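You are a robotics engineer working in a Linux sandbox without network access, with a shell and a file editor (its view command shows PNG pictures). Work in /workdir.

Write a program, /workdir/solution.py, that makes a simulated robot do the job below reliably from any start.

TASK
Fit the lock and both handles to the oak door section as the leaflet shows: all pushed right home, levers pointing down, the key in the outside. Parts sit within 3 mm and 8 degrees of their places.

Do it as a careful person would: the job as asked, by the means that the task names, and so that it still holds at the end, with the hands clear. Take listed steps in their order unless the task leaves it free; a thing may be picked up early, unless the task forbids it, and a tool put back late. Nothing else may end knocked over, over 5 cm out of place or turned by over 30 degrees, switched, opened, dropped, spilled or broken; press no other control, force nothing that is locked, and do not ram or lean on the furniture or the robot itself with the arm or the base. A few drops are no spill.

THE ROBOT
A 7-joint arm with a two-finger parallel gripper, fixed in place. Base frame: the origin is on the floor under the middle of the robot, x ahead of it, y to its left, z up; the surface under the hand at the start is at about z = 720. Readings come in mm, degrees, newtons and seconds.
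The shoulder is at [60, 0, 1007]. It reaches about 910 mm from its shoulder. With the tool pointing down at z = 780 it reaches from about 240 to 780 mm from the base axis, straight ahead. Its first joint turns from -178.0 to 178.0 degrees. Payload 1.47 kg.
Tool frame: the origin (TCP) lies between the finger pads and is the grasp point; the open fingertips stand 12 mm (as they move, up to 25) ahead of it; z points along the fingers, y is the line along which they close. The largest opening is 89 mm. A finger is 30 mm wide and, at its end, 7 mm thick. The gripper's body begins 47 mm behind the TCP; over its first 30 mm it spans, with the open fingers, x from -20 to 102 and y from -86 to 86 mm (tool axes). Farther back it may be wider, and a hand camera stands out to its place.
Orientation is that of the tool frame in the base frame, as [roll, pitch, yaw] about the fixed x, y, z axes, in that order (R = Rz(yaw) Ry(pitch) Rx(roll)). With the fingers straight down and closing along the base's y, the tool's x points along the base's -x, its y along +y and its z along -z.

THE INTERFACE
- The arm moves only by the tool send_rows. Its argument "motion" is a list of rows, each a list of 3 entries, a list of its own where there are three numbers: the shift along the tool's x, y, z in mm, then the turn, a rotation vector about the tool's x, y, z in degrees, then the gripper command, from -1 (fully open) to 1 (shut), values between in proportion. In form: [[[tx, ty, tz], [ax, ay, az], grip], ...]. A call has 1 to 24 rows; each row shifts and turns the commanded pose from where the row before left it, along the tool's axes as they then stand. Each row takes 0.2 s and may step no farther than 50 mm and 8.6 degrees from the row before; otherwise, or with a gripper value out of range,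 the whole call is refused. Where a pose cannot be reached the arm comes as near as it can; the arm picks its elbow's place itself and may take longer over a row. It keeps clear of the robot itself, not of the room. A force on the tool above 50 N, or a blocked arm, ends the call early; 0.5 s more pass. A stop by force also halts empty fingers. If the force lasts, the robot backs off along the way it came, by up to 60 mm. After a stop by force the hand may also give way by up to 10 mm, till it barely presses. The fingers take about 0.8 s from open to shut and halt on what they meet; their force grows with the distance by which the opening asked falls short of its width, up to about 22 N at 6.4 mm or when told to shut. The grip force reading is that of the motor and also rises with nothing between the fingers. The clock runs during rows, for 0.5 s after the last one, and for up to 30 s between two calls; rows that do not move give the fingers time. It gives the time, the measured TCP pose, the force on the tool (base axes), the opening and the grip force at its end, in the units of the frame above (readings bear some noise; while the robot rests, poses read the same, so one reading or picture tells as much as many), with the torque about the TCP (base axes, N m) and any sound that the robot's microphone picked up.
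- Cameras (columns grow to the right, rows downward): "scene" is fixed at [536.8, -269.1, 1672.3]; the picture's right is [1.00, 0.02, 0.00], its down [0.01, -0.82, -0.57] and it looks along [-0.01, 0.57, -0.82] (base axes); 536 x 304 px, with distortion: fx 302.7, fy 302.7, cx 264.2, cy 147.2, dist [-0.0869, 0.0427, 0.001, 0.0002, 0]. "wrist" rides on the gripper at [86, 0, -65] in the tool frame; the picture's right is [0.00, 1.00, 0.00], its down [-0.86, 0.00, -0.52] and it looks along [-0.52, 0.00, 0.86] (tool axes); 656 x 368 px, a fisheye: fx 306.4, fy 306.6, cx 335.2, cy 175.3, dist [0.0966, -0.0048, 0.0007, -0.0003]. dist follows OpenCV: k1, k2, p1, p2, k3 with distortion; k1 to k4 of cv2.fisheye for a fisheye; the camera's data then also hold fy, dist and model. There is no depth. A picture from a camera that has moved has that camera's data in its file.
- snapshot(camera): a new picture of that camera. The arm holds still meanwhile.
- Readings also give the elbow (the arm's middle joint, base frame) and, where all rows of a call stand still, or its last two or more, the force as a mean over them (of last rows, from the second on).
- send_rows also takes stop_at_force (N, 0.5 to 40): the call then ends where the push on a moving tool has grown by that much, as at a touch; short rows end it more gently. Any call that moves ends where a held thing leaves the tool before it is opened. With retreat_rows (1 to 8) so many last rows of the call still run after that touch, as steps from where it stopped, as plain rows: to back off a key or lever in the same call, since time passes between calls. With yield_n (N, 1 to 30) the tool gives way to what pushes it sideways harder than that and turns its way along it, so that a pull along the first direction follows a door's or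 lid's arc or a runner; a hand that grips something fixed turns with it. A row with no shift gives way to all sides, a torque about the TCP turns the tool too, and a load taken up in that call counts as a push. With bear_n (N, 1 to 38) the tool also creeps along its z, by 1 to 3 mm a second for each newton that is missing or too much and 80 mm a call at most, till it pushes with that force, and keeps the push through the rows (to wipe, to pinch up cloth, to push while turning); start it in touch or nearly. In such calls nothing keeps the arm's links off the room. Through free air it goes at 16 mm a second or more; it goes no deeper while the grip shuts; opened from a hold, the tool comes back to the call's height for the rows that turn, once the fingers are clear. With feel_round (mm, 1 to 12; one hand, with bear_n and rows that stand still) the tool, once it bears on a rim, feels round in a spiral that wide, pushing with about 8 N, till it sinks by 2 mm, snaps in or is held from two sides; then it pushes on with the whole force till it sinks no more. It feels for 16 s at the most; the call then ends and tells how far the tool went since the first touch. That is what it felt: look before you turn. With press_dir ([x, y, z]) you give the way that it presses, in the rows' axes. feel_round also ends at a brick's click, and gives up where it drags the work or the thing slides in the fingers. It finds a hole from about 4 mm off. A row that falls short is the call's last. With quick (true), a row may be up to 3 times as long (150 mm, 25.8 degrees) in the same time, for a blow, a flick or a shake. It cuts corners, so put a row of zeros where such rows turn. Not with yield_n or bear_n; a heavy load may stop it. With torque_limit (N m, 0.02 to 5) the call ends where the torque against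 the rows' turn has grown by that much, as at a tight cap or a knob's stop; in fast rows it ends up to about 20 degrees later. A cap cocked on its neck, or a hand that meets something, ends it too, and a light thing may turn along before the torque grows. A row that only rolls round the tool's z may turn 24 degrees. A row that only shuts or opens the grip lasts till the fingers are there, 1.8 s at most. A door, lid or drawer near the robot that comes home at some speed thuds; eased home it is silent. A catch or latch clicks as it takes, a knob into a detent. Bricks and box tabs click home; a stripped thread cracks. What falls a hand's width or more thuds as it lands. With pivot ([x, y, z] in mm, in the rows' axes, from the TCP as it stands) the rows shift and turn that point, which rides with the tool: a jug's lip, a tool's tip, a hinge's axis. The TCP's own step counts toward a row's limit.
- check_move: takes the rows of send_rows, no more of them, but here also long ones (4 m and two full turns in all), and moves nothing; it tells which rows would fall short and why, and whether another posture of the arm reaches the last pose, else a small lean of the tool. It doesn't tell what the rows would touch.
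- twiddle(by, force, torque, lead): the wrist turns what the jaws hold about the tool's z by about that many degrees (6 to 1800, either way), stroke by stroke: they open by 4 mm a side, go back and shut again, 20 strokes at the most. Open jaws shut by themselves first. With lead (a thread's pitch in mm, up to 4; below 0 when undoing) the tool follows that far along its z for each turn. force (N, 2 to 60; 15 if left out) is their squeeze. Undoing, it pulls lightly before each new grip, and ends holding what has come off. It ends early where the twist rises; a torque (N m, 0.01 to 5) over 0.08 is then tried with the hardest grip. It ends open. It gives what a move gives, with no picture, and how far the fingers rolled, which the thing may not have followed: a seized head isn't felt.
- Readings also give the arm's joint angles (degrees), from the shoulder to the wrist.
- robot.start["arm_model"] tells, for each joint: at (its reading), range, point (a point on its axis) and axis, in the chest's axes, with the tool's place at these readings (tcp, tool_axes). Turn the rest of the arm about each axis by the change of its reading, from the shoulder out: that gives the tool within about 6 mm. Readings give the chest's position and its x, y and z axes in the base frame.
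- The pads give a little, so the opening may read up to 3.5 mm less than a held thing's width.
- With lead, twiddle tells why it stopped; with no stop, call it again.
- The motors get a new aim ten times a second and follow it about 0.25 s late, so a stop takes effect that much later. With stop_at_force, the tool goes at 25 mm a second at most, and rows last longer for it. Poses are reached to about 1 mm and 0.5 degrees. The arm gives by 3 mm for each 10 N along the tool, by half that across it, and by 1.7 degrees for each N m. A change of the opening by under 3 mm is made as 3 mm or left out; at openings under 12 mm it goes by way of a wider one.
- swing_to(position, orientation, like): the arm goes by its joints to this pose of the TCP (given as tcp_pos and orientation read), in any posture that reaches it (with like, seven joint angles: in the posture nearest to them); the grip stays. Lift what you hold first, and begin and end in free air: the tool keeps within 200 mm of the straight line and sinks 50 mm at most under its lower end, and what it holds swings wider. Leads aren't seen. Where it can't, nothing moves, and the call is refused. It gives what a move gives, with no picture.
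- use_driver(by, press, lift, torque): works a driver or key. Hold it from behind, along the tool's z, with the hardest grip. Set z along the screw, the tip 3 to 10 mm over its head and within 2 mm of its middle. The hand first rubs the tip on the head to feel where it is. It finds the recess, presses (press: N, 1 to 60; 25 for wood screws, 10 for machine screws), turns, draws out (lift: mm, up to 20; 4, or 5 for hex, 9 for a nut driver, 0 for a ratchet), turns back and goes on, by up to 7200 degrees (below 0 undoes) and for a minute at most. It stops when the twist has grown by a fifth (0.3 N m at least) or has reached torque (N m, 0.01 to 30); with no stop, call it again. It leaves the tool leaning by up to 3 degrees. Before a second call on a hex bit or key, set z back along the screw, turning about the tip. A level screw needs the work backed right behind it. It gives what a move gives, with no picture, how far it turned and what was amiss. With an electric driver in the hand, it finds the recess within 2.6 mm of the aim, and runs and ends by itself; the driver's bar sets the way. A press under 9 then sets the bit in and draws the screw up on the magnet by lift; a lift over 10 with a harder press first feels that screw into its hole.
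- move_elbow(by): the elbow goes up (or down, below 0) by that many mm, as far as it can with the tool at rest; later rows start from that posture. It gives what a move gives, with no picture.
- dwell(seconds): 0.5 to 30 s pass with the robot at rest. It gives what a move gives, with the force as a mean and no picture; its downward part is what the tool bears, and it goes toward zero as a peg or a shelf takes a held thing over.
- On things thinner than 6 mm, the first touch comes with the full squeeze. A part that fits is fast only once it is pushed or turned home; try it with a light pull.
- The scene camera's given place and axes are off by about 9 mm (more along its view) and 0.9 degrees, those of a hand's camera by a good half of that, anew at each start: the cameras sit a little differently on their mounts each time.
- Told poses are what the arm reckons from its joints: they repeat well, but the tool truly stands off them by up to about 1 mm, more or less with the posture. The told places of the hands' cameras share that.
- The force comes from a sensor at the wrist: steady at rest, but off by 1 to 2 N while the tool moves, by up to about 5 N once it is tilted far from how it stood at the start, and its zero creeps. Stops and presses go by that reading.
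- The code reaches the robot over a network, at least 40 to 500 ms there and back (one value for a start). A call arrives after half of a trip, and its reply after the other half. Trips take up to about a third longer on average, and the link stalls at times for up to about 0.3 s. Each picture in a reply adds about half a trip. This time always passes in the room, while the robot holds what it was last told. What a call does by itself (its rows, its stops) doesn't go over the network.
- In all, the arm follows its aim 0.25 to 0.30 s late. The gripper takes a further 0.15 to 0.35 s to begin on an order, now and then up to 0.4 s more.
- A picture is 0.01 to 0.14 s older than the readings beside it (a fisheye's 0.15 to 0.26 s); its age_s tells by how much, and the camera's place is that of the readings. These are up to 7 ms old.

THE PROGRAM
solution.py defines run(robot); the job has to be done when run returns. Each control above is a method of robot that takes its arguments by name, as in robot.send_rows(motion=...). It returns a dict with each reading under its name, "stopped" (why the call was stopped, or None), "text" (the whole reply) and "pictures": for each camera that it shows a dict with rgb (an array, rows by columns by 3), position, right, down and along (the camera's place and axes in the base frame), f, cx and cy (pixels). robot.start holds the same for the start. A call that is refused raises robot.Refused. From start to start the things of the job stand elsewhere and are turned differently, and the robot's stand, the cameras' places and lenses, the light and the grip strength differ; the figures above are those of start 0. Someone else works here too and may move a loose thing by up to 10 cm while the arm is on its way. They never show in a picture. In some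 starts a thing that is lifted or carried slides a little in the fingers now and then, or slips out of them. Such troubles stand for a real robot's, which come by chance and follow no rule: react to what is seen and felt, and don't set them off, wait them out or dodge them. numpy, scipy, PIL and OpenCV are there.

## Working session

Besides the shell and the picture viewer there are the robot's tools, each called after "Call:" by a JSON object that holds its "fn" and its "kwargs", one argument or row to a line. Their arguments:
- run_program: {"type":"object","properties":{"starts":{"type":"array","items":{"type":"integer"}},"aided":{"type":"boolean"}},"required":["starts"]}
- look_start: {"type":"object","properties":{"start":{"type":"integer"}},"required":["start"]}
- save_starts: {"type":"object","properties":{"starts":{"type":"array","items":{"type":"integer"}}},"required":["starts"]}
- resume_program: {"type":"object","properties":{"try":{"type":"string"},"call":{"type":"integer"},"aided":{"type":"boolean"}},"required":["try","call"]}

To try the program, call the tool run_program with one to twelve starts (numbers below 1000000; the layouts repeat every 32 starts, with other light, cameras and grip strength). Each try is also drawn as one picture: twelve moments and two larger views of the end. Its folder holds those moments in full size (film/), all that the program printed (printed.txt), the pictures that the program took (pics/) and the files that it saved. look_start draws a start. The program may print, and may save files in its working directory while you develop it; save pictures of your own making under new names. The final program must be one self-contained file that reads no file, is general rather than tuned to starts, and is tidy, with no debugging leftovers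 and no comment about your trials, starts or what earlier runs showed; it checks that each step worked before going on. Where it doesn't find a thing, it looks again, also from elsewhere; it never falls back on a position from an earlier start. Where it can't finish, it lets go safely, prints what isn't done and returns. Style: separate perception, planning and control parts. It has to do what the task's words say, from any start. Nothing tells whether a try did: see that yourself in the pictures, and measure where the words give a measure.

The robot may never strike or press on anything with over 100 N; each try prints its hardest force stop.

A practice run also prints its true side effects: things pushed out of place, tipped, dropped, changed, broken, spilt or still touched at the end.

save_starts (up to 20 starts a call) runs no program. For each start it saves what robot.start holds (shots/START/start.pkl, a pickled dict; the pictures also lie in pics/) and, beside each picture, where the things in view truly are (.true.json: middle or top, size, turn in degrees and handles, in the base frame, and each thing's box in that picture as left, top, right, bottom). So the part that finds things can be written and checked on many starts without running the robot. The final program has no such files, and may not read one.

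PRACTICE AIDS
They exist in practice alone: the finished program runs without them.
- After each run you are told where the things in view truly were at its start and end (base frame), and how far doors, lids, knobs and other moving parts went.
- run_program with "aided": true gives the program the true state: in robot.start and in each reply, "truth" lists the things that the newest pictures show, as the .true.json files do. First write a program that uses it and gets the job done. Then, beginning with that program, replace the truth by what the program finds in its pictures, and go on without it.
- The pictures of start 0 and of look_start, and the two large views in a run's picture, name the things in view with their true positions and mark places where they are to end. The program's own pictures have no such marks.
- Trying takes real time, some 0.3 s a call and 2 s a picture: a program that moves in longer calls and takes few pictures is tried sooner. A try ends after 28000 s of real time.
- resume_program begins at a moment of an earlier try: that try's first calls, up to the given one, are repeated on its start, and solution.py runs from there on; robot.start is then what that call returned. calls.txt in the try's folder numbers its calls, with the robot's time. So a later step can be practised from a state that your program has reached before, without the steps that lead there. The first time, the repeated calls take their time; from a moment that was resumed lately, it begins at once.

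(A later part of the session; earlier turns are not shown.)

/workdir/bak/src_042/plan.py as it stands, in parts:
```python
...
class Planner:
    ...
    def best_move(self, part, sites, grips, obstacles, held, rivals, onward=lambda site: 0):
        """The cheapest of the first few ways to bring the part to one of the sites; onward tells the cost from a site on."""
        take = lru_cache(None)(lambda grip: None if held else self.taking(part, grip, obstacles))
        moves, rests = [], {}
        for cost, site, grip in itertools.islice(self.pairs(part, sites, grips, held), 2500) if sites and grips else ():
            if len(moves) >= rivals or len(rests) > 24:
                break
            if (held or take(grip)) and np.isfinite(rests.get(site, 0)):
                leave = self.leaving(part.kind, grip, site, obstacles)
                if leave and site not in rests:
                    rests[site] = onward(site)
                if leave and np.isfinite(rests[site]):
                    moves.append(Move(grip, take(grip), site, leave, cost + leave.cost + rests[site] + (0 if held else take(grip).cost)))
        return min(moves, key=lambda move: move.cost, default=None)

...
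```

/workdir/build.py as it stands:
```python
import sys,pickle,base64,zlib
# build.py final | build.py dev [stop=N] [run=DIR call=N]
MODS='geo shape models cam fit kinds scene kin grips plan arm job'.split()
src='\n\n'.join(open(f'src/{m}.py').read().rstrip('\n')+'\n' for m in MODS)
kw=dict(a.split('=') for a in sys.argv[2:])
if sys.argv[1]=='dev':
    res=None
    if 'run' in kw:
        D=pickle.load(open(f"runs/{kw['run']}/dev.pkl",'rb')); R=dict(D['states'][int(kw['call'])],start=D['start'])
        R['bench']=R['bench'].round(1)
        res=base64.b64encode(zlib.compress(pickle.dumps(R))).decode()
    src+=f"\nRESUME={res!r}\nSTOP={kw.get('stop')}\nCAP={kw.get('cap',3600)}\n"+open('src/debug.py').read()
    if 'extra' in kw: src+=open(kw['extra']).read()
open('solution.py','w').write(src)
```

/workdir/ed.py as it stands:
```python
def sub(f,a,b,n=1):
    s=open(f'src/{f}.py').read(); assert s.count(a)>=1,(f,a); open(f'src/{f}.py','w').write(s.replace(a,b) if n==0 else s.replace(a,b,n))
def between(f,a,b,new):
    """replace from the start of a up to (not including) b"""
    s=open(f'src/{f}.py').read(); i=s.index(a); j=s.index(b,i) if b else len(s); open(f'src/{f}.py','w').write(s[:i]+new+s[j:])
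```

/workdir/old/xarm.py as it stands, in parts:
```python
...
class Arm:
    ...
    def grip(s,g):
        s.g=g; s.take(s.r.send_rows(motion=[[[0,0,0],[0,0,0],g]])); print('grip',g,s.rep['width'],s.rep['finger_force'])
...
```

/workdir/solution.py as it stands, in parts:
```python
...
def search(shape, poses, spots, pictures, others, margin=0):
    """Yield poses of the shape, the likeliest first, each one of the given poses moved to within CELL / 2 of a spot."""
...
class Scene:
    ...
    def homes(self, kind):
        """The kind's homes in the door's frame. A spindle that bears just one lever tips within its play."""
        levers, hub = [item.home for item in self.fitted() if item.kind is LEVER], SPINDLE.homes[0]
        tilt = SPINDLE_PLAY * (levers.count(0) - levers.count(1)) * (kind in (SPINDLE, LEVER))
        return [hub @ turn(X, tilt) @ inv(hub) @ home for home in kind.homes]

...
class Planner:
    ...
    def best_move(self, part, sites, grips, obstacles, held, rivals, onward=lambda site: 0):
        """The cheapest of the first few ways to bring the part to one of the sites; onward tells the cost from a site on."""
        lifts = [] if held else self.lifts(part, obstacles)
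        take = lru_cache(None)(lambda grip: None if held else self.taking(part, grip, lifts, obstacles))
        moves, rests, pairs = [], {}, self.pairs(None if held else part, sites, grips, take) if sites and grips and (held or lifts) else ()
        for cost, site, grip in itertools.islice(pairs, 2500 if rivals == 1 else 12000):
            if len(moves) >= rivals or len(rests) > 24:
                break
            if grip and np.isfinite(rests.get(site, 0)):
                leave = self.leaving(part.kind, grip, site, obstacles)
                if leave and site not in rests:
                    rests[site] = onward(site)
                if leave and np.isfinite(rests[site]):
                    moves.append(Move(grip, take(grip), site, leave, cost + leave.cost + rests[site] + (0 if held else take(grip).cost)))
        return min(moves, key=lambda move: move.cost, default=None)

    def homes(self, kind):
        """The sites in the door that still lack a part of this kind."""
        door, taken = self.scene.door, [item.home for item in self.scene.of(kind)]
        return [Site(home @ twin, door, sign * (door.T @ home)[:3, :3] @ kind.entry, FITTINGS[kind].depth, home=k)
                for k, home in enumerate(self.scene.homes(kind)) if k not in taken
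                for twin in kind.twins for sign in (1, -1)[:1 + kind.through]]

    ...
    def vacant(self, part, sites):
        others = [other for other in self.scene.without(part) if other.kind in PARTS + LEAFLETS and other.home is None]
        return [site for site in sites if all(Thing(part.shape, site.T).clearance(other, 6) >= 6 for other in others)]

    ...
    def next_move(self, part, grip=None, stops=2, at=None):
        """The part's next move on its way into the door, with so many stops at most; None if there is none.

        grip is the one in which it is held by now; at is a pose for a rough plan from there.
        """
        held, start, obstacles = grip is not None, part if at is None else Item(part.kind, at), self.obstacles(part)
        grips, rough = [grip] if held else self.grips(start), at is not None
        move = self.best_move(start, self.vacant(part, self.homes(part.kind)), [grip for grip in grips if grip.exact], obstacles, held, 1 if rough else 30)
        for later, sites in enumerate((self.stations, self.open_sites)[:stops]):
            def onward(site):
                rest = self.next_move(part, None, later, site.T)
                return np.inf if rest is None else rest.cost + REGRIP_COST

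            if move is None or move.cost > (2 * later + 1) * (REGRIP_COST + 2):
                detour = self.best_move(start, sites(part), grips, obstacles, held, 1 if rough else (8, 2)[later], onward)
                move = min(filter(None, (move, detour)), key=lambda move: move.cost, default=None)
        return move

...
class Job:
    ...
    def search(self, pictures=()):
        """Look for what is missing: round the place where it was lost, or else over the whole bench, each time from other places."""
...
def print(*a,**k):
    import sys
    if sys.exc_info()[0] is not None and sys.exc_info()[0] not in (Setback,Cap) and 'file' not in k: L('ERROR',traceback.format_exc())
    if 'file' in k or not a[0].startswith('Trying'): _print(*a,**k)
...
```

```bash
cd /workdir; sed -n '/first/,$p' runs/059_start100/log.txt | cut -c1-250; cat runs/059_start100/printed.txt | tail
```

```text
[841] first True
[841] == keyhole plate at [-38.  28. 140.] clock 1402 cpu 18 wall 188
[847]  review 3 keyhol 0.43 d0.9/2 1s
[847]  clearing CLEAR c0.4 take 1/81 1.0 1s
[851]  confirm True [ 0.3  1.2 -0.1  0.   0.  -0.1] err [ 2.8 -0.9  0.6]
[853]  confirm True [-0.2 -0.9 -0.3  0.   0.  -0.3] err [ 2.  -0.4  0.9]
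[855]  confirm True [ 0.1 -0.6 -0.5 -0.   0.  -0. ] err [1.6 0.1 1.4]
[858]  held 0.53 w49.6 [ 0.3 -0.   0.3 -0.3  0.5  0. ] err [ 1.3 -0.9  1.4]  
[860]  held 0.54 w49.6 [-0.1  0.1  0.2 -0.1 -0.1 -0.2] err [ 0.5 -0.5  0.6]  
[860]  picked F [-0.5  0.4 -0.7]
[861]  held 0.55 w49.6 [-0.   0.1  0.1 -0.  -0.2 -0.1] err [ 0.5 -0.6  0.5]  
[861]  parking st[-118.  129.   25.] c0.3 take - leave 0/-124 0.0 sh0 0s
[866]  held 0.51 w49.6 [0.  0.2 0.2 0.  0.4 0. ] err [-0.  -1.4  0.6]  
[866]   aim [-0.  0. -0.] [ 0. -0.  0.]
[868]  held 0.43 w49.6 [-0.   0.1  0.1  0.  -0.1 -0. ] err [ 0.2 -1.3 -0.2]  
[868]   aim [-0. -0. -0.] [-0. -0.  0.]
[870]   lead -6.0 -> 0.4 F [ 0.2  0.5 -0.3] off [-0. -0. -0.]
[886]   reg [-0.5 -0.1 -0.4]
[886]   reg [ 0.2 -0.2  0.2]
[886]   reg [-1.1 -0.4 -0.8]
[886]   reg [-0.1 -0.3  1.2]
[886]  inspect 4 lever0 0.53 -1.1(2.2) keyhol0 0.43 -1.6(1.1) cylind0 0.38 -0.2(1.7) lock0 0.63 0.1(0.2) lever1 0.47 -0.8(-0.2) rose1 0.55 0.2(-1.7) rose0 0.58 0.7(2.1) PROUD ['keyhole plate'] LOST [] 3s
[886]  push keyhole plate 10
[892]   reg [-0.1 -0.4 -0.4]
[895] CAP
[896]   slide stop 39.6 short F [ 0.9 -0.1 -0.5]
[896]  route None 1s q [ 43.5  18.5   0.6 108.   -0.7  53.7  89.6]
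[896] Traceback (most recent call last):
  File "solution.py", line 2720, in run
    try: job.run()
         ~~~~~~~^^
  File "solution.py", line 2587, in run
    done = self.assemble()
  File "solution.py", line 2729, in _forced
    return _asm(job)
  File "solution.py", line 2562, in assemble
    self.advance(part)
    ~~~~~~~~~~~~^^^^^^
  File "solution.py", line 2645, in g
    r=f(*a,**k)
  File "solution.py", line 2519, in advance
    if not self.move_aside(part):
           ~~~~~~~~~~~~~~~^^^^^^
  File "solution.py", line 2365, in move_aside
    self.park()
    ~~~~~~~~~^^
  File "solution.py", line 2328, in park
    self.make_good((-1, 1))
    ~~~~~~~~~~~~~~^^^^^^^^^
  File "solution.py", line 2509, in make_good
    self.push(part, self.scene.way_home(part), PUSHES[pushes[part]])
    ~~~~~~~~~^^^^^^^^^^^^^^^^^^^^^^^^^^^^^^^^^^^^^^^^^^^^^^^^^^^^^^^
  File "solution.py", line 2645, in g
    r=f(*a,**k)
  File "solution.py", line 2488, in push
    self.arm.press(bias @ end, force)
    ~~~~~~~~~~~~~~^^^^^^^^^^^^^^^^^^^
  File "solution.py", line 2645, in g
    r=f(*a,**k)
  File "solution.py", line 2128, in press
    if left < 1 or not self.slide(aim, 1.0, left) or (goal - self.tool)[:3, 3] @ way < 0.5:
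                       ~~~~~~~~~~^^^^^^^^^^^^^^^^
  File "solution.py", line 2645, in g
    r=f(*a,**k)
  File "solution.py", line 2121, in slide
    return self.follow(in_steps(self.goal, goal, step, 3), **({"stop_at_force": force} if force else {}))
           ~~~~~~~~~~~^^^^^^^^^^^^^^^^^^^^^^^^^^^^^^^^^^^^^^^^^^^^^^^^^^^^^^^^^^^^^^^^^^^^^^^^^^^^^^^^^^^
  File "solution.py", line 2105, in follow
    if not self.send(batch, **options) or gap_between(self.tool, batch[-1])[0] > 20:
           ~~~~~~~~~^^^^^^^^^^^^^^^^^^
  File "solution.py", line 2095, in send
    reply = self.robot.send_rows(motion=rows, **options)
  File "solution.py", line 2622, in g
    if (G.clock>CAP or time.process_time()>1300) and not G.capped: G.capped=1; L('CAP'); raise Cap()
                                                                                         ^^^^^^^^^^^
<run_path>.Cap

[896] END clock 1502 cpu 26 wall 299
Not fitted: keyhole plate, key.
AP or time.process_time()>1300) and not G.capped: G.capped=1; L('CAP'); raise Cap()
                                                                                         ^^^^^^^^^^^
<run_path>.Cap
```

View /workdir/runs/059_start100/film.png

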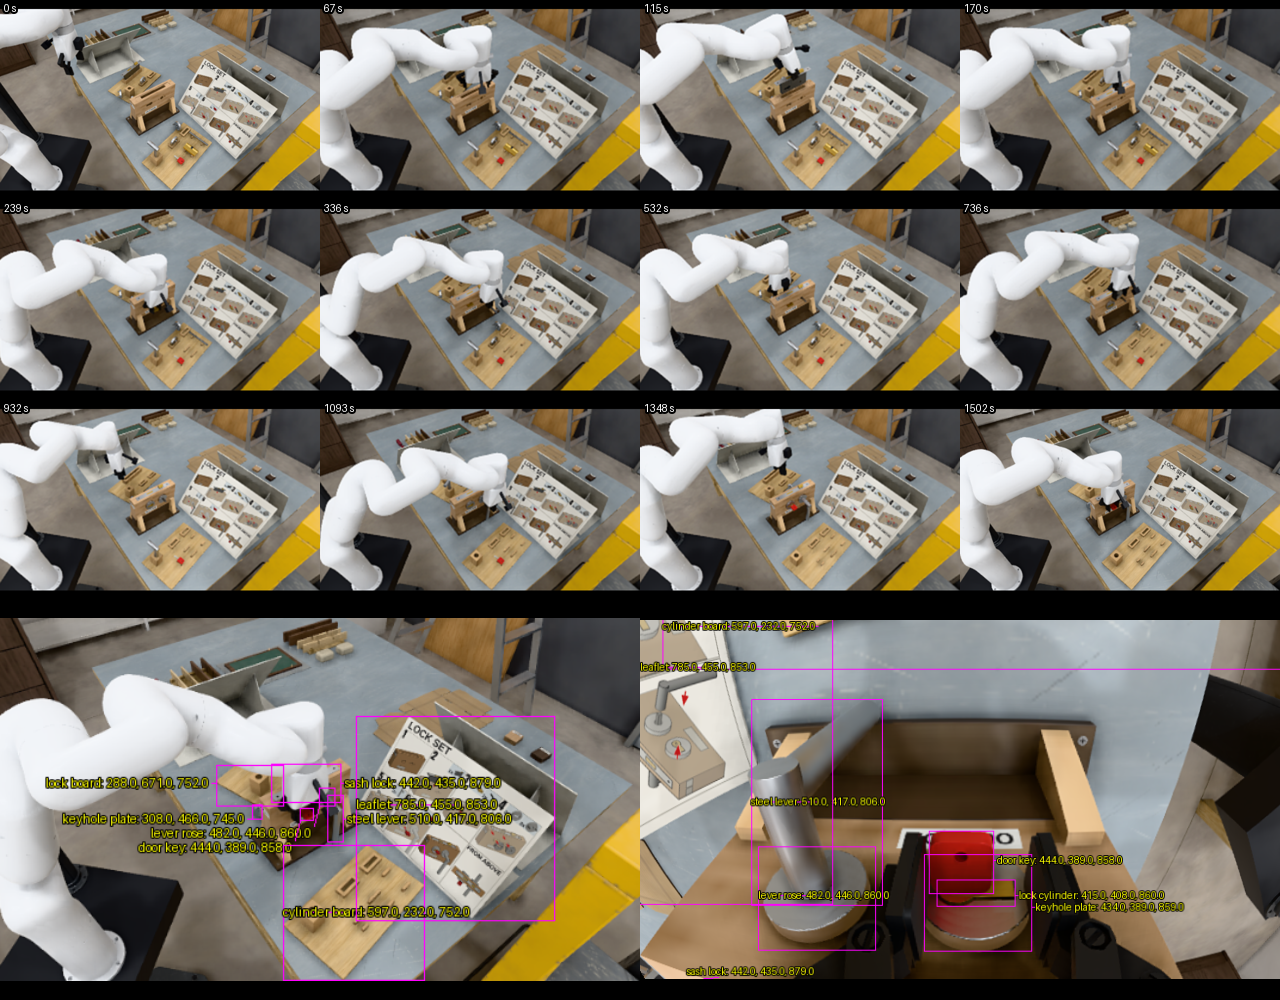

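```bash
cd /workdir && python3 build.py final && wc solution.py && python3 - <<'E'
import ast,re,collections
s=open('solution.py').read(); t=ast.parse(s)
names=collections.Counter(re.findall(r'[A-Za-z_]\w*',s))
defs=[n.name for n in ast.walk(t) if isinstance(n,(ast.FunctionDef,ast.ClassDef))]
for n in t.body:
    if isinstance(n,ast.Assign):
        defs+=[x.id for tg in n.targets for x in ast.walk(tg) if isinstance(x,ast.Name)]
    if isinstance(n,(ast.Import,ast.ImportFrom)): defs+=[a.asname or a.name for a in n.names]
print('unused',[d for d in defs if names[d]<2])
print('long',[(i+1,len(l)) for i,l in enumerate(s.split('\n')) if len(l)>150])
print([l for l in s.split('\n') if re.search(r'open\(|pickle|truth|print\(|start ?\d|trial|debug',l)])
E
cp solution.py bak/solution_final_060.py; head -30 solution.py
```

```text
  2598  17792 144577 solution.py
unused []
long [(1929, 155)]
['                print(f"Trying again: {trouble}.")', '            print(f"Giving up: {trouble}.")', '            print("All parts are fitted and home." if done else']
import contextlib
import copy
import itertools
from collections import Counter
from functools import cached_property, lru_cache

import cv2
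import numpy as np
from scipy.spatial import ConvexHull
from scipy.spatial.distance import cdist
from scipy.spatial.transform import Rotation

# =============================================================================
# Geometry: poses are 4x4 matrices, lengths are mm, angles are degrees
# =============================================================================

X, Y, Z = np.eye(3)


def unit(v):
    v = np.asarray(v, float)
    return v / np.maximum(np.linalg.norm(v, axis=-1, keepdims=True), 1e-12)


def pose(rotation=np.eye(3), position=(0, 0, 0)):
    T = np.zeros((4, 4))
    T[:3, :3], T[:3, 3], T[3, 3] = rotation, position, 1
    return T
```

```bash
cd /workdir && sed -n 1929p solution.py && python3 - <<'E'
from ed import *
sub('plan','''        moves, rests, pairs = [], {}, self.pairs(None if held else part, sites, grips, take) if sites and grips and (held or lifts) else ()
''','''        moves, rests = [], {}
        pairs = self.pairs(None if held else part, sites, grips, take) if sites and grips and (held or lifts) else ()
''')
sub('plan','''        move = self.best_move(start, self.vacant(part, self.homes(part.kind)), [grip for grip in grips if grip.exact], obstacles, held, 1 if rough else 30)
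''','''        exact = [grip for grip in grips if grip.exact]
        move = self.best_move(start, self.vacant(part, self.homes(part.kind)), exact, obstacles, held, 1 if rough else 30)
''')
E
python3 build.py final && python3 -c "
import ast;s=open('solution.py').read();ast.parse(s);print(max(map(len,s.split('\n'))))" && cp solution.py bak/solution_final_060.py && rm -rf bak/src_060 && cp -r src bak/src_060; df -h /workdir | tail -1
```

```text
        move = self.best_move(start, self.vacant(part, self.homes(part.kind)), [grip for grip in grips if grip.exact], obstacles, held, 1 if rough else 30)
146
/dev/vda        252G   14G   68G  17% /
```

Call:
{"fn": "run_program", "kwargs": {
  "starts": [208,209,210,211,212,213,214,215,216,217,218,219],
  "aided": false
}}

```text
start 208: the program ran to its end; ended at 1515 s after 851 calls; force stops 0; side effects: none; picture: runs/060_start208/film.png
truly, at the start (base frame, mm): sash lock middle [498.0, 231.0, 772.0], turned 96.0 degrees; square spindle middle [605.0, -420.0, 747.0], turned -90.0 degrees; lock cylinder middle [530.0, -430.0, 751.0], turned -90.0 degrees; lever rose middle [321.0, -13.0, 745.0], turned 3.0 degrees; keyhole plate middle [541.0, 166.0, 754.0], turned -87.0 degrees; steel lever middle [297.0, 36.0, 729.0], turned 88.0 degrees; lever rose middle [652.0, -32.0, 745.0], turned 33.0 degrees; keyhole plate middle [510.0, -345.0, 754.0], turned -90.0 degrees; steel lever middle [429.0, -226.0, 729.0], turned -67.0 degrees; door key middle [455.0, -417.0, 747.0], turned -90.0 degrees; cylinder board middle [490.0, -390.0, 752.0], turned -90.0 degrees
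truly, at the end (base frame, mm): sash lock middle [520.0, -105.0, 879.0], turned -90.0 degrees; lock cylinder middle [482.0, -104.0, 860.0], turned -90.0 degrees; steel lever middle [557.0, -166.0, 806.0], turned -90.0 degrees; lever rose middle [556.0, -84.0, 860.0], turned 90.0 degrees; keyhole plate middle [482.0, -77.0, 859.0], turned -90.0 degrees; steel lever middle [555.0, -45.0, 807.0], turned 90.0 degrees; lock board middle [518.0, 210.0, 752.0], turned -87.0 degrees
truly, parts that move: brown sample box lid flap turns from 90 (shut) to 0 (open) degrees: 0 at the start, 0 to 0 on the way, 0 at the end; brown sample box left lid wing turns from 90 (shut) to 0 (open) degrees: 0 at the start, 0 to 0 on the way, 0 at the end; brown sample box lid turns from 90 (shut) to 0 (open) degrees: 0 at the start, 0 to 0 on the way, 0 at the end
All parts are fitted and home.

start 209: the program ran to its end; ended at 1916 s after 988 calls; force stops 0; side effects: none; picture: runs/060_start209/film.png
truly, at the start (base frame, mm): sash lock middle [301.0, 591.0, 772.0], turned -50.0 degrees; square spindle middle [802.0, 165.0, 747.0], turned -44.0 degrees; lock cylinder middle [757.0, 104.0, 751.0], turned -44.0 degrees; lever rose middle [505.0, 505.0, 745.0], turned -72.0 degrees; keyhole plate middle [369.0, 582.0, 754.0], turned -48.0 degrees; steel lever middle [331.0, 346.0, 736.0], turned 58.0 degrees; lever rose middle [642.0, 99.0, 754.0], turned 66.0 degrees; keyhole plate middle [682.0, 148.0, 754.0], turned -44.0 degrees; steel lever middle [515.0, 194.0, 729.0], turned -31.0 degrees; door key middle [696.0, 58.0, 747.0], turned -44.0 degrees
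truly, at the end (base frame, mm): sash lock middle [513.0, 364.0, 879.0], turned -45.0 degrees; lock cylinder middle [486.0, 338.0, 860.0], turned -45.0 degrees; lever rose middle [524.0, 404.0, 860.0], turned 135.0 degrees; keyhole plate middle [505.0, 318.0, 859.0], turned -45.0 degrees; steel lever middle [494.0, 433.0, 806.0], turned 136.0 degrees; lever rose middle [553.0, 375.0, 860.0], turned -45.0 degrees; keyhole plate middle [466.0, 357.0, 859.0], turned -44.0 degrees; steel lever middle [582.0, 348.0, 806.0], turned -44.0 degrees; door key middle [514.0, 318.0, 859.0], turned -45.0 degrees; lock board middle [324.0, 602.0, 752.0], turned -48.0 degrees; leaflet middle [839.0, 403.0, 853.0], turned -46.0 degrees
truly, parts that move: brown sample box lid flap turns from 90 (shut) to 0 (open) degrees: 0 at the start, 0 to 0 on the way, 0 at the end
Trying again: the lever is not where it was.
Trying again: something is not where it was.
All parts are fitted and home.

start 210: the program ran to its end; ended at 1714 s after 938 calls; force stops 0; side effects: none; picture: runs/060_start210/film.png
truly, at the start (base frame, mm): sash lock middle [550.0, 310.0, 772.0], turned -94.0 degrees; square spindle middle [603.0, -365.0, 747.0], turned -85.0 degrees; lock cylinder middle [529.0, -381.0, 751.0], turned -85.0 degrees; lever rose middle [616.0, 68.0, 745.0], turned 135.0 degrees; keyhole plate middle [533.0, 216.0, 754.0], turned -94.0 degrees; steel lever middle [431.0, 57.0, 729.0], turned 115.0 degrees; lever rose middle [282.0, -166.0, 745.0], turned -54.0 degrees; keyhole plate middle [502.0, -298.0, 754.0], turned -85.0 degrees; steel lever middle [411.0, -208.0, 729.0], turned 128.0 degrees; door key middle [453.0, -375.0, 747.0], turned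 -85.0 degrees
truly, at the end (base frame, mm): sash lock middle [520.0, -55.0, 879.0], turned -90.0 degrees; lock cylinder middle [482.0, -55.0, 860.0], turned -89.0 degrees; lever rose middle [556.0, -34.0, 860.0], turned 90.0 degrees; steel lever middle [555.0, 5.0, 806.0], turned 90.0 degrees; keyhole plate middle [481.0, -28.0, 859.0], turned -90.0 degrees; steel lever middle [556.0, -116.0, 806.0], turned -90.0 degrees; lock board middle [516.0, 262.0, 752.0], turned -94.0 degrees; leaflet middle [769.0, -241.0, 853.0], turned -90.0 degrees
truly, parts that move: brown sample box lid flap turns from 90 (shut) to 0 (open) degrees: 0 at the start, 0 to 0 on the way, 0 at the end; brown sample box lid turns from 90 (shut) to 0 (open) degrees: 0 at the start, 0 to 0 on the way, 0 at the end
Trying again: the lever has moved far in the fingers.
All parts are fitted and home.

start 211: the program ran to its end; ended at 2795 s after 1089 calls; force stops 0; side effects: none; picture: runs/060_start211/film.png
truly, at the start (base frame, mm): sash lock middle [317.0, 590.0, 772.0], turned 119.0 degrees; square spindle middle [821.0, 173.0, 747.0], turned -52.0 degrees; lock cylinder middle [767.0, 119.0, 751.0], turned -52.0 degrees; lever rose middle [471.0, 647.0, 745.0], turned 116.0 degrees; keyhole plate middle [318.0, 523.0, 754.0], turned -51.0 degrees; steel lever middle [339.0, 334.0, 729.0], turned -166.0 degrees; lever rose middle [601.0, 331.0, 745.0], turned 35.0 degrees; keyhole plate middle [700.0, 174.0, 754.0], turned -52.0 degrees; steel lever middle [467.0, 151.0, 729.0], turned -34.0 degrees; door key middle [701.0, 83.0, 747.0], turned -52.0 degrees
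truly, at the end (base frame, mm): sash lock middle [513.0, 364.0, 879.0], turned -45.0 degrees; square spindle middle [539.0, 389.0, 860.0], turned 136.0 degrees; lock cylinder middle [486.0, 337.0, 860.0], turned -44.0 degrees; lever rose middle [553.0, 375.0, 860.0], turned -45.0 degrees; keyhole plate middle [479.0, 417.0, 737.0], turned -22.0 degrees; steel lever middle [339.0, 334.0, 729.0], turned -166.0 degrees; lever rose middle [524.0, 404.0, 860.0], turned 135.0 degrees; keyhole plate middle [505.0, 318.0, 859.0], turned -45.0 degrees; steel lever middle [467.0, 151.0, 729.0], turned -34.0 degrees; door key middle [701.0, 83.0, 747.0], turned -52.0 degrees; lock board middle [274.0, 545.0, 752.0], turned -51.0 degrees
truly, parts that move: brown sample box lid flap turns from 90 (shut) to 0 (open) degrees: 0 at the start, 0 to 0 on the way, 0 at the end; brown sample box right lid wing turns from 90 (shut) to 0 (open) degrees: 0 at the start, 0 to 0 on the way, 0 at the end; brown sample box lid turns from 90 (shut) to 0 (open) degrees: 0 at the start, 0 to 0 on the way, 0 at the end; brown sample box left lid wing turns from 90 (shut) to 0 (open) degrees: 0 at the start, 0 to 0 on the way, 0 at the end
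Trying again: the fingers had no room at the spindle.
Trying again: the keyhole plate slipped from the fingers.
Trying again: the fingers had no room at the keyhole plate.
Trying again: the rose does not come up.
Trying again: something is not where it was.
Trying again: the fingers had no room at the keyhole plate.
Trying again: something is not where it was.
Trying again: the fingers had no room at the keyhole plate.
Trying again: something is not where it was.
Trying again: there is no way to get at the keyhole plate.
Trying again: what was taken for a rose is another part.
Trying again: there is no way to get at the keyhole plate.
Trying again: there is no way to get at the keyhole plate.
Trying again: there is no way to get at the keyhole plate.
Trying again: the rose is not where it was.
Trying again: there is no way to get at the keyhole plate.
Trying again: there is no way to get at the keyhole plate.
Trying again: there is no way to get at the keyhole plate.
Trying again: there is no way to get at the keyhole plate.
Trying again: there is no way to get at the keyhole plate.
Trying again: there is no way to get at the keyhole plate.
Trying again: there is no way to get at the keyhole plate.
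Trying again: there is no way to get at the keyhole plate.
Trying again: there is no way to get at the keyhole plate.
Trying again: there is no way to get at the keyhole plate.
Trying again: there is no way to get at the keyhole plate.
Trying again: there is no way to get at the keyhole plate.
Trying again: there is no way to get at the keyhole plate.
Trying again: there is no way to get at the keyhole plate.
Trying again: there is no way to get at the keyhole plate.
Trying again: there is no way to get at the keyhole plate.
Not fitted: keyhole plate, lever, lever, key.

start 212: the program ran to its end; ended at 2437 s after 1148 calls; force stops 0; side effects: none; picture: runs/060_start212/film.png
truly, at the start (base frame, mm): sash lock middle [236.0, 562.0, 772.0], turned -50.0 degrees; square spindle middle [717.0, 180.0, 747.0], turned -45.0 degrees; lock cylinder middle [671.0, 119.0, 751.0], turned -45.0 degrees; lever rose middle [366.0, 686.0, 745.0], turned -110.0 degrees; keyhole plate middle [289.0, 483.0, 754.0], turned -50.0 degrees; steel lever middle [281.0, 380.0, 729.0], turned -38.0 degrees; lever rose middle [469.0, 191.0, 745.0], turned 45.0 degrees; keyhole plate middle [597.0, 165.0, 754.0], turned -45.0 degrees; steel lever middle [418.0, 170.0, 729.0], turned 55.0 degrees; door key middle [610.0, 75.0, 747.0], turned -45.0 degrees; lock board middle [245.0, 504.0, 752.0], turned -50.0 degrees
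truly, at the end (base frame, mm): sash lock middle [442.0, 364.0, 879.0], turned -45.0 degrees; lock cylinder middle [415.0, 338.0, 860.0], turned -45.0 degrees; lever rose middle [482.0, 375.0, 860.0], turned -45.0 degrees; keyhole plate middle [395.0, 357.0, 859.0], turned 135.0 degrees; steel lever middle [424.0, 433.0, 806.0], turned 135.0 degrees; lever rose middle [453.0, 404.0, 860.0], turned 135.0 degrees; keyhole plate middle [435.0, 318.0, 859.0], turned -45.0 degrees; steel lever middle [512.0, 346.0, 807.0], turned -44.0 degrees; door key middle [444.0, 318.0, 859.0], turned -45.0 degrees; lock board middle [245.0, 504.0, 752.0], turned -50.0 degrees
truly, parts that move: brown sample box lid flap turns from 90 (shut) to 0 (open) degrees: 0 at the start, 0 to 0 on the way, 0 at the end; brown sample box right lid wing turns from 90 (shut) to 0 (open) degrees: 0 at the start, 0 to 0 on the way, 0 at the end; brown sample box lid turns from 90 (shut) to 0 (open) degrees: 0 at the start, 0 to 0 on the way, 0 at the end; brown sample box left lid wing turns from 90 (shut) to 0 (open) degrees: 0 at the start, 0 to 0 on the way, 0 at the end
Trying again: the keyhole plate slipped from the fingers.
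Trying again: the lever slipped from the fingers.
All parts are fitted and home.

start 213: the program ran to its end; ended at 2357 s after 1242 calls; force stops 0; side effects: none; picture: runs/060_start213/film.png
truly, at the start (base frame, mm): sash lock middle [437.0, 371.0, 731.0], turned 96.0 degrees; square spindle middle [557.0, -359.0, 747.0], turned -88.0 degrees; lock cylinder middle [482.0, -371.0, 751.0], turned -88.0 degrees; lever rose middle [649.0, 222.0, 745.0], turned 179.0 degrees; keyhole plate middle [443.0, 151.0, 754.0], turned -105.0 degrees; steel lever middle [380.0, 93.0, 734.0], turned -154.0 degrees; lever rose middle [292.0, -343.0, 754.0], turned -11.0 degrees; keyhole plate middle [459.0, -287.0, 754.0], turned -88.0 degrees; steel lever middle [326.0, -217.0, 735.0], turned 161.0 degrees; door key middle [407.0, -361.0, 747.0], turned -88.0 degrees
truly, at the end (base frame, mm): sash lock middle [470.0, -55.0, 879.0], turned -90.0 degrees; lock cylinder middle [432.0, -55.0, 860.0], turned -90.0 degrees; keyhole plate middle [432.0, -27.0, 859.0], turned -90.0 degrees; steel lever middle [507.0, -116.0, 806.0], turned -89.0 degrees; lever rose middle [506.0, -34.0, 860.0], turned 90.0 degrees; steel lever middle [505.0, 5.0, 806.0], turned 90.0 degrees; lock board middle [436.0, 199.0, 752.0], turned -105.0 degrees; leaflet middle [732.0, -274.0, 853.0], turned -90.0 degrees
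truly, parts that move: brown sample box lid flap turns from 90 (shut) to 0 (open) degrees: 0 at the start, 0 to 0 on the way, 0 at the end; brown sample box right lid wing turns from 90 (shut) to 0 (open) degrees: 0 at the start, 0 to 0 on the way, 0 at the end; brown sample box lid turns from 90 (shut) to 0 (open) degrees: 0 at the start, 0 to 0 on the way, 0 at the end; brown sample box left lid wing turns from 90 (shut) to 0 (open) degrees: 0 at the start, 0 to 0 on the way, 0 at the end; brown sample box right back ear turns from 90 (shut) to 0 (open) degrees: 0 at the start, 0 to 0 on the way, 0 at the end; brown sample box back wall turns from 90 (shut) to 0 (open) degrees: -0 at the start, -0 to -0 on the way, -0 at the end
Trying again: the lever slipped from the fingers.
Trying again: the lever slipped from the fingers.
Trying again: the lever has moved far in the fingers.
Trying again: something is not where it was.
All parts are fitted and home.

start 214: the program ran to its end; ended at 2015 s after 1081 calls; force stops 0; side effects: none; picture: runs/060_start214/film.png
truly, at the start (base frame, mm): sash lock middle [231.0, 585.0, 763.0], turned -46.0 degrees; square spindle middle [772.0, 106.0, 747.0], turned -47.0 degrees; lock cylinder middle [724.0, 48.0, 751.0], turned -47.0 degrees; lever rose middle [176.0, 336.0, 745.0], turned 32.0 degrees; keyhole plate middle [394.0, 461.0, 754.0], turned -51.0 degrees; steel lever middle [416.0, 374.0, 740.0], turned -110.0 degrees; lever rose middle [551.0, 460.0, 745.0], turned -86.0 degrees; keyhole plate middle [652.0, 96.0, 754.0], turned -47.0 degrees; steel lever middle [486.0, 120.0, 737.0], turned 51.0 degrees; door key middle [661.0, 5.0, 747.0], turned -47.0 degrees
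truly, at the end (base frame, mm): sash lock middle [513.0, 293.0, 879.0], turned -45.0 degrees; lock cylinder middle [486.0, 266.0, 860.0], turned -45.0 degrees; lever rose middle [553.0, 304.0, 860.0], turned -45.0 degrees; keyhole plate middle [466.0, 286.0, 859.0], turned -45.0 degrees; steel lever middle [495.0, 361.0, 806.0], turned 135.0 degrees; lever rose middle [524.0, 333.0, 860.0], turned 135.0 degrees; keyhole plate middle [505.0, 248.0, 859.0], turned -45.0 degrees; steel lever middle [582.0, 276.0, 806.0], turned -45.0 degrees; door key middle [515.0, 247.0, 859.0], turned -45.0 degrees; lock board middle [350.0, 484.0, 752.0], turned -51.0 degrees
truly, parts that move: brown sample box lid flap turns from 90 (shut) to 0 (open) degrees: 0 at the start, 0 to 0 on the way, 0 at the end; brown sample box left lid wing turns from 90 (shut) to 0 (open) degrees: 0 at the start, 0 to 0 on the way, 0 at the end; brown sample box lid turns from 90 (shut) to 0 (open) degrees: 0 at the start, 0 to 0 on the way, 0 at the end; brown sample box right lid wing turns from 90 (shut) to 0 (open) degrees: 0 at the start, 0 to 0 on the way, 0 at the end
Trying again: the rose slipped from the fingers.
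Trying again: there is no free way.
Trying again: the rose slipped from the fingers.
Trying again: the fingers had no room at the rose.
Trying again: something is not where it was.
All parts are fitted and home.

start 215: the program ran to its end; ended at 1573 s after 920 calls; force stops 0; side effects: none; picture: runs/060_start215/film.png
truly, at the start (base frame, mm): sash lock middle [266.0, 634.0, 772.0], turned 140.0 degrees; square spindle middle [695.0, 236.0, 747.0], turned -48.0 degrees; lock cylinder middle [647.0, 178.0, 751.0], turned -48.0 degrees; lever rose middle [271.0, 428.0, 731.0], turned 150.0 degrees; keyhole plate middle [269.0, 566.0, 754.0], turned -40.0 degrees; steel lever middle [271.0, 357.0, 729.0], turned 132.0 degrees; lever rose middle [532.0, 261.0, 745.0], turned 163.0 degrees; keyhole plate middle [575.0, 228.0, 754.0], turned -48.0 degrees; steel lever middle [461.0, 235.0, 740.0], turned -174.0 degrees; door key middle [583.0, 137.0, 747.0], turned -48.0 degrees
truly, at the end (base frame, mm): sash lock middle [442.0, 364.0, 879.0], turned -45.0 degrees; lock cylinder middle [415.0, 337.0, 860.0], turned -45.0 degrees; lever rose middle [453.0, 404.0, 860.0], turned 135.0 degrees; keyhole plate middle [435.0, 318.0, 859.0], turned -45.0 degrees; steel lever middle [425.0, 432.0, 806.0], turned 136.0 degrees; lever rose middle [482.0, 375.0, 860.0], turned -45.0 degrees; keyhole plate middle [395.0, 357.0, 859.0], turned -45.0 degrees; steel lever middle [510.0, 346.0, 806.0], turned -45.0 degrees; door key middle [444.0, 318.0, 859.0], turned -45.0 degrees; lock board middle [222.0, 579.0, 752.0], turned -40.0 degrees; leaflet middle [780.0, 392.0, 853.0], turned -44.0 degrees; cylinder board middle [590.0, 181.0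, 752.0], turned -48.0 degrees
truly, parts that move: brown sample box lid flap turns from 90 (shut) to 0 (open) degrees: 0 at the start, 0 to 0 on the way, 0 at the end
All parts are fitted and home.

start 216: the program ran to its end; ended at 2627 s after 1394 calls; force stops 0; side effects: none; picture: runs/060_start216/film.png
truly, at the start (base frame, mm): sash lock middle [280.0, 684.0, 772.0], turned -28.0 degrees; square spindle middle [684.0, 236.0, 747.0], turned -36.0 degrees; lock cylinder middle [647.0, 170.0, 751.0], turned -36.0 degrees; lever rose middle [437.0, 311.0, 745.0], turned 114.0 degrees; keyhole plate middle [292.0, 599.0, 754.0], turned -40.0 degrees; steel lever middle [285.0, 459.0, 739.0], turned 58.0 degrees; lever rose middle [521.0, 45.0, 754.0], turned 46.0 degrees; keyhole plate middle [567.0, 204.0, 754.0], turned -36.0 degrees; steel lever middle [335.0, 191.0, 729.0], turned 13.0 degrees; door key middle [593.0, 117.0, 747.0], turned -36.0 degrees
truly, at the end (base frame, mm): sash lock middle [406.0, 400.0, 879.0], turned -45.0 degrees; lock cylinder middle [379.0, 373.0, 860.0], turned -45.0 degrees; lever rose middle [418.0, 439.0, 860.0], turned 135.0 degrees; keyhole plate middle [360.0, 393.0, 859.0], turned -46.0 degrees; steel lever middle [389.0, 467.0, 806.0], turned 135.0 degrees; lever rose middle [447.0, 411.0, 860.0], turned -45.0 degrees; keyhole plate middle [399.0, 353.0, 859.0], turned -45.0 degrees; steel lever middle [475.0, 382.0, 806.0], turned -44.0 degrees; door key middle [408.0, 353.0, 859.0], turned -45.0 degrees; lock board middle [244.0, 612.0, 752.0], turned -40.0 degrees
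truly, parts that move: brown sample box lid flap turns from 90 (shut) to 0 (open) degrees: 0 at the start, 0 to 0 on the way, 0 at the end; brown sample box right lid wing turns from 90 (shut) to 0 (open) degrees: 0 at the start, 0 to 0 on the way, 0 at the end
Trying again: the lever does not go in.
Trying again: something is not where it was.
Trying again: the lever slipped from the fingers.
Trying again: the lever has moved far in the fingers.
Trying again: something is not where it was.
All parts are fitted and home.

start 217: the program ran to its end; ended at 3173 s after 1476 calls; force stops 0; side effects: none; picture: runs/060_start217/film.png
truly, at the start (base frame, mm): sash lock middle [409.0, 196.0, 772.0], turned 106.0 degrees; square spindle middle [559.0, -497.0, 747.0], turned -88.0 degrees; lock cylinder middle [484.0, -509.0, 751.0], turned -88.0 degrees; lever rose middle [640.0, 88.0, 745.0], turned -128.0 degrees; keyhole plate middle [453.0, 67.0, 754.0], turned -90.0 degrees; steel lever middle [279.0, -43.0, 729.0], turned 107.0 degrees; lever rose middle [430.0, -342.0, 731.0], turned -58.0 degrees; keyhole plate middle [461.0, -425.0, 754.0], turned -88.0 degrees; steel lever middle [380.0, -324.0, 734.0], turned -175.0 degrees; door key middle [409.0, -499.0, 747.0], turned -88.0 degrees; lock board middle [433.0, 112.0, 752.0], turned -90.0 degrees
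truly, at the end (base frame, mm): sash lock middle [470.0, -155.0, 879.0], turned -90.0 degrees; lock cylinder middle [432.0, -155.0, 860.0], turned -89.0 degrees; steel lever middle [189.0, 38.0, 55.0], turned -29.0 degrees; lever rose middle [506.0, -176.0, 860.0], turned -90.0 degrees; keyhole plate middle [432.0, -182.0, 859.0], turned -90.0 degrees; steel lever middle [505.0, -213.0, 804.0], turned -90.0 degrees; door key middle [408.0, -499.0, 747.0], turned -88.0 degrees; leaflet middle [500.0, 401.0, 838.0], turned 180.0 degrees; cell lid middle [630.0, 565.0, 733.0], turned 180.0 degrees
truly, parts that move: brown sample box lid flap turns from 90 (shut) to 0 (open) degrees: 0 at the start, 0 to 0 on the way, 0 at the end; brown sample box left lid wing turns from 90 (shut) to 0 (open) degrees: 0 at the start, 0 to 0 on the way, 0 at the end; brown sample box right lid wing turns from 90 (shut) to 0 (open) degrees: 0 at the start, 0 to 0 on the way, 0 at the end; brown sample box lid turns from 90 (shut) to 0 (open) degrees: 0 at the start, 0 to 0 on the way, 0 at the end; brown sample box right back ear turns from 90 (shut) to 0 (open) degrees: 0 at the start, 0 to 0 on the way, 0 at the end
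Trying again: the lock does not go in.
Trying again: the spindle slipped from the fingers.
Trying again: the spindle slipped from the fingers.
Trying again: the fingers had no room at the spindle.
Trying again: the fingers had no room at the spindle.
Trying again: the fingers had no room at the spindle.
Trying again: the fingers had no room at the spindle.
Trying again: the spindle slipped from the fingers.
Trying again: the fingers had no room at the spindle.
Trying again: something is not where it was.
Trying again: something is not where it was.
Trying again: the spindle slipped from the fingers.
Trying again: the lever slipped from the fingers.
Trying again: there is no way to get at the lever.
Trying again: there is no way to get at the lever.
Trying again: there is no way to get at the lever.
Trying again: there is no way to get at the lever.
Trying again: the lever is not where it was.
Trying again: the lever is not where it was.
Trying again: there is no way to get at the lever.
Trying again: the lever is not where it was.
Trying again: there is no way to get at the lever.
Trying again: the lever is not where it was.
Trying again: there is no way to get at the lever.
Trying again: there is no way to get at the lever.
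Trying again: there is no way to get at the lever.
Trying again: the lever is not where it was.
Trying again: there is no way to get at the lever.
Trying again: the lever is not where it was.
Trying again: there is no way to get at the lever.
Trying again: there is no way to get at the lever.
Trying again: there is no way to get at the lever.
Trying again: the lever is not where it was.
Trying again: there is no way to get at the lever.
Trying again: the lever is not where it was.
Trying again: there is no way to get at the lever.
Trying again: there is no way to get at the lever.
Not fitted: lever, key.

start 218: the program ran to its end; ended at 2865 s after 1510 calls; force stops 0; side effects: none; picture: runs/060_start218/film.png
truly, at the start (base frame, mm): sash lock middle [147.0, 680.0, 731.0], turned 141.0 degrees; square spindle middle [760.0, 237.0, 747.0], turned -45.0 degrees; lock cylinder middle [714.0, 177.0, 751.0], turned -45.0 degrees; lever rose middle [447.0, 576.0, 745.0], turned -145.0 degrees; keyhole plate middle [301.0, 562.0, 754.0], turned -45.0 degrees; steel lever middle [246.0, 393.0, 729.0], turned 125.0 degrees; lever rose middle [531.0, 265.0, 745.0], turned -29.0 degrees; keyhole plate middle [640.0, 223.0, 754.0], turned -45.0 degrees; steel lever middle [413.0, 155.0, 712.0], turned 150.0 degrees; door key middle [652.0, 132.0, 747.0], turned -45.0 degrees; cylinder board middle [658.0, 177.0, 752.0], turned -45.0 degrees
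truly, at the end (base frame, mm): sash lock middle [478.0, 399.0, 879.0], turned -45.0 degrees; lock cylinder middle [450.0, 373.0, 860.0], turned -45.0 degrees; lever rose middle [488.0, 439.0, 860.0], turned 135.0 degrees; steel lever middle [460.0, 468.0, 806.0], turned 135.0 degrees; keyhole plate middle [431.0, 392.0, 859.0], turned -45.0 degrees; steel lever middle [545.0, 382.0, 806.0], turned -45.0 degrees; lock board middle [251.0, 583.0, 752.0], turned -45.0 degrees; leaflet middle [823.0, 405.0, 853.0], turned -45.0 degrees; cylinder board middle [658.0, 177.0, 752.0], turned -45.0 degrees
truly, parts that move: brown sample box lid flap turns from 90 (shut) to 0 (open) degrees: 0 at the start, 0 to 0 on the way, 0 at the end
Trying again: the lock slipped from the fingers.
Trying again: the cylinder slipped from the fingers.
Trying again: the lever slipped from the fingers.
Trying again: the lever has moved far in the fingers.
Trying again: the lever slipped from the fingers.
All parts are fitted and home.

start 219: the program ran to its end; ended at 1882 s after 1117 calls; force stops 0; side effects: none; picture: runs/060_start219/film.png
truly, at the start (base frame, mm): sash lock middle [186.0, 634.0, 772.0], turned -41.0 degrees; square spindle middle [702.0, 185.0, 747.0], turned -50.0 degrees; lock cylinder middle [650.0, 129.0, 751.0], turned -50.0 degrees; lever rose middle [213.0, 472.0, 754.0], turned -43.0 degrees; keyhole plate middle [251.0, 563.0, 754.0], turned -41.0 degrees; steel lever middle [273.0, 363.0, 729.0], turned -169.0 degrees; lever rose middle [741.0, 81.0, 745.0], turned -2.0 degrees; keyhole plate middle [581.0, 181.0, 754.0], turned -50.0 degrees; steel lever middle [425.0, 201.0, 731.0], turned 144.0 degrees; door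 key middle [585.0, 90.0, 747.0], turned -50.0 degrees; lock board middle [204.0, 578.0, 752.0], turned -41.0 degrees
truly, at the end (base frame, mm): sash lock middle [443.0, 364.0, 879.0], turned -45.0 degrees; lock cylinder middle [415.0, 338.0, 860.0], turned -45.0 degrees; lever rose middle [453.0, 404.0, 860.0], turned 135.0 degrees; keyhole plate middle [396.0, 357.0, 859.0], turned -44.0 degrees; steel lever middle [511.0, 347.0, 806.0], turned -45.0 degrees; lever rose middle [482.0, 375.0, 860.0], turned -45.0 degrees; keyhole plate middle [435.0, 318.0, 859.0], turned -45.0 degrees; steel lever middle [425.0, 433.0, 807.0], turned 135.0 degrees; door key middle [444.0, 318.0, 859.0], turned -45.0 degrees; lock board middle [203.0, 578.0, 752.0], turned -42.0 degrees; leaflet middle [786.0, 367.0, 853.0], turned -46.0 degrees
truly, parts that move: brown sample box lid flap turns from 90 (shut) to 0 (open) degrees: 0 at the start, 0 to 0 on the way, 0 at the end
Trying again: the fingers had no room at the key.
Trying again: something is not where it was.
Trying again: the key slipped from the fingers.
All parts are fitted and home.
```

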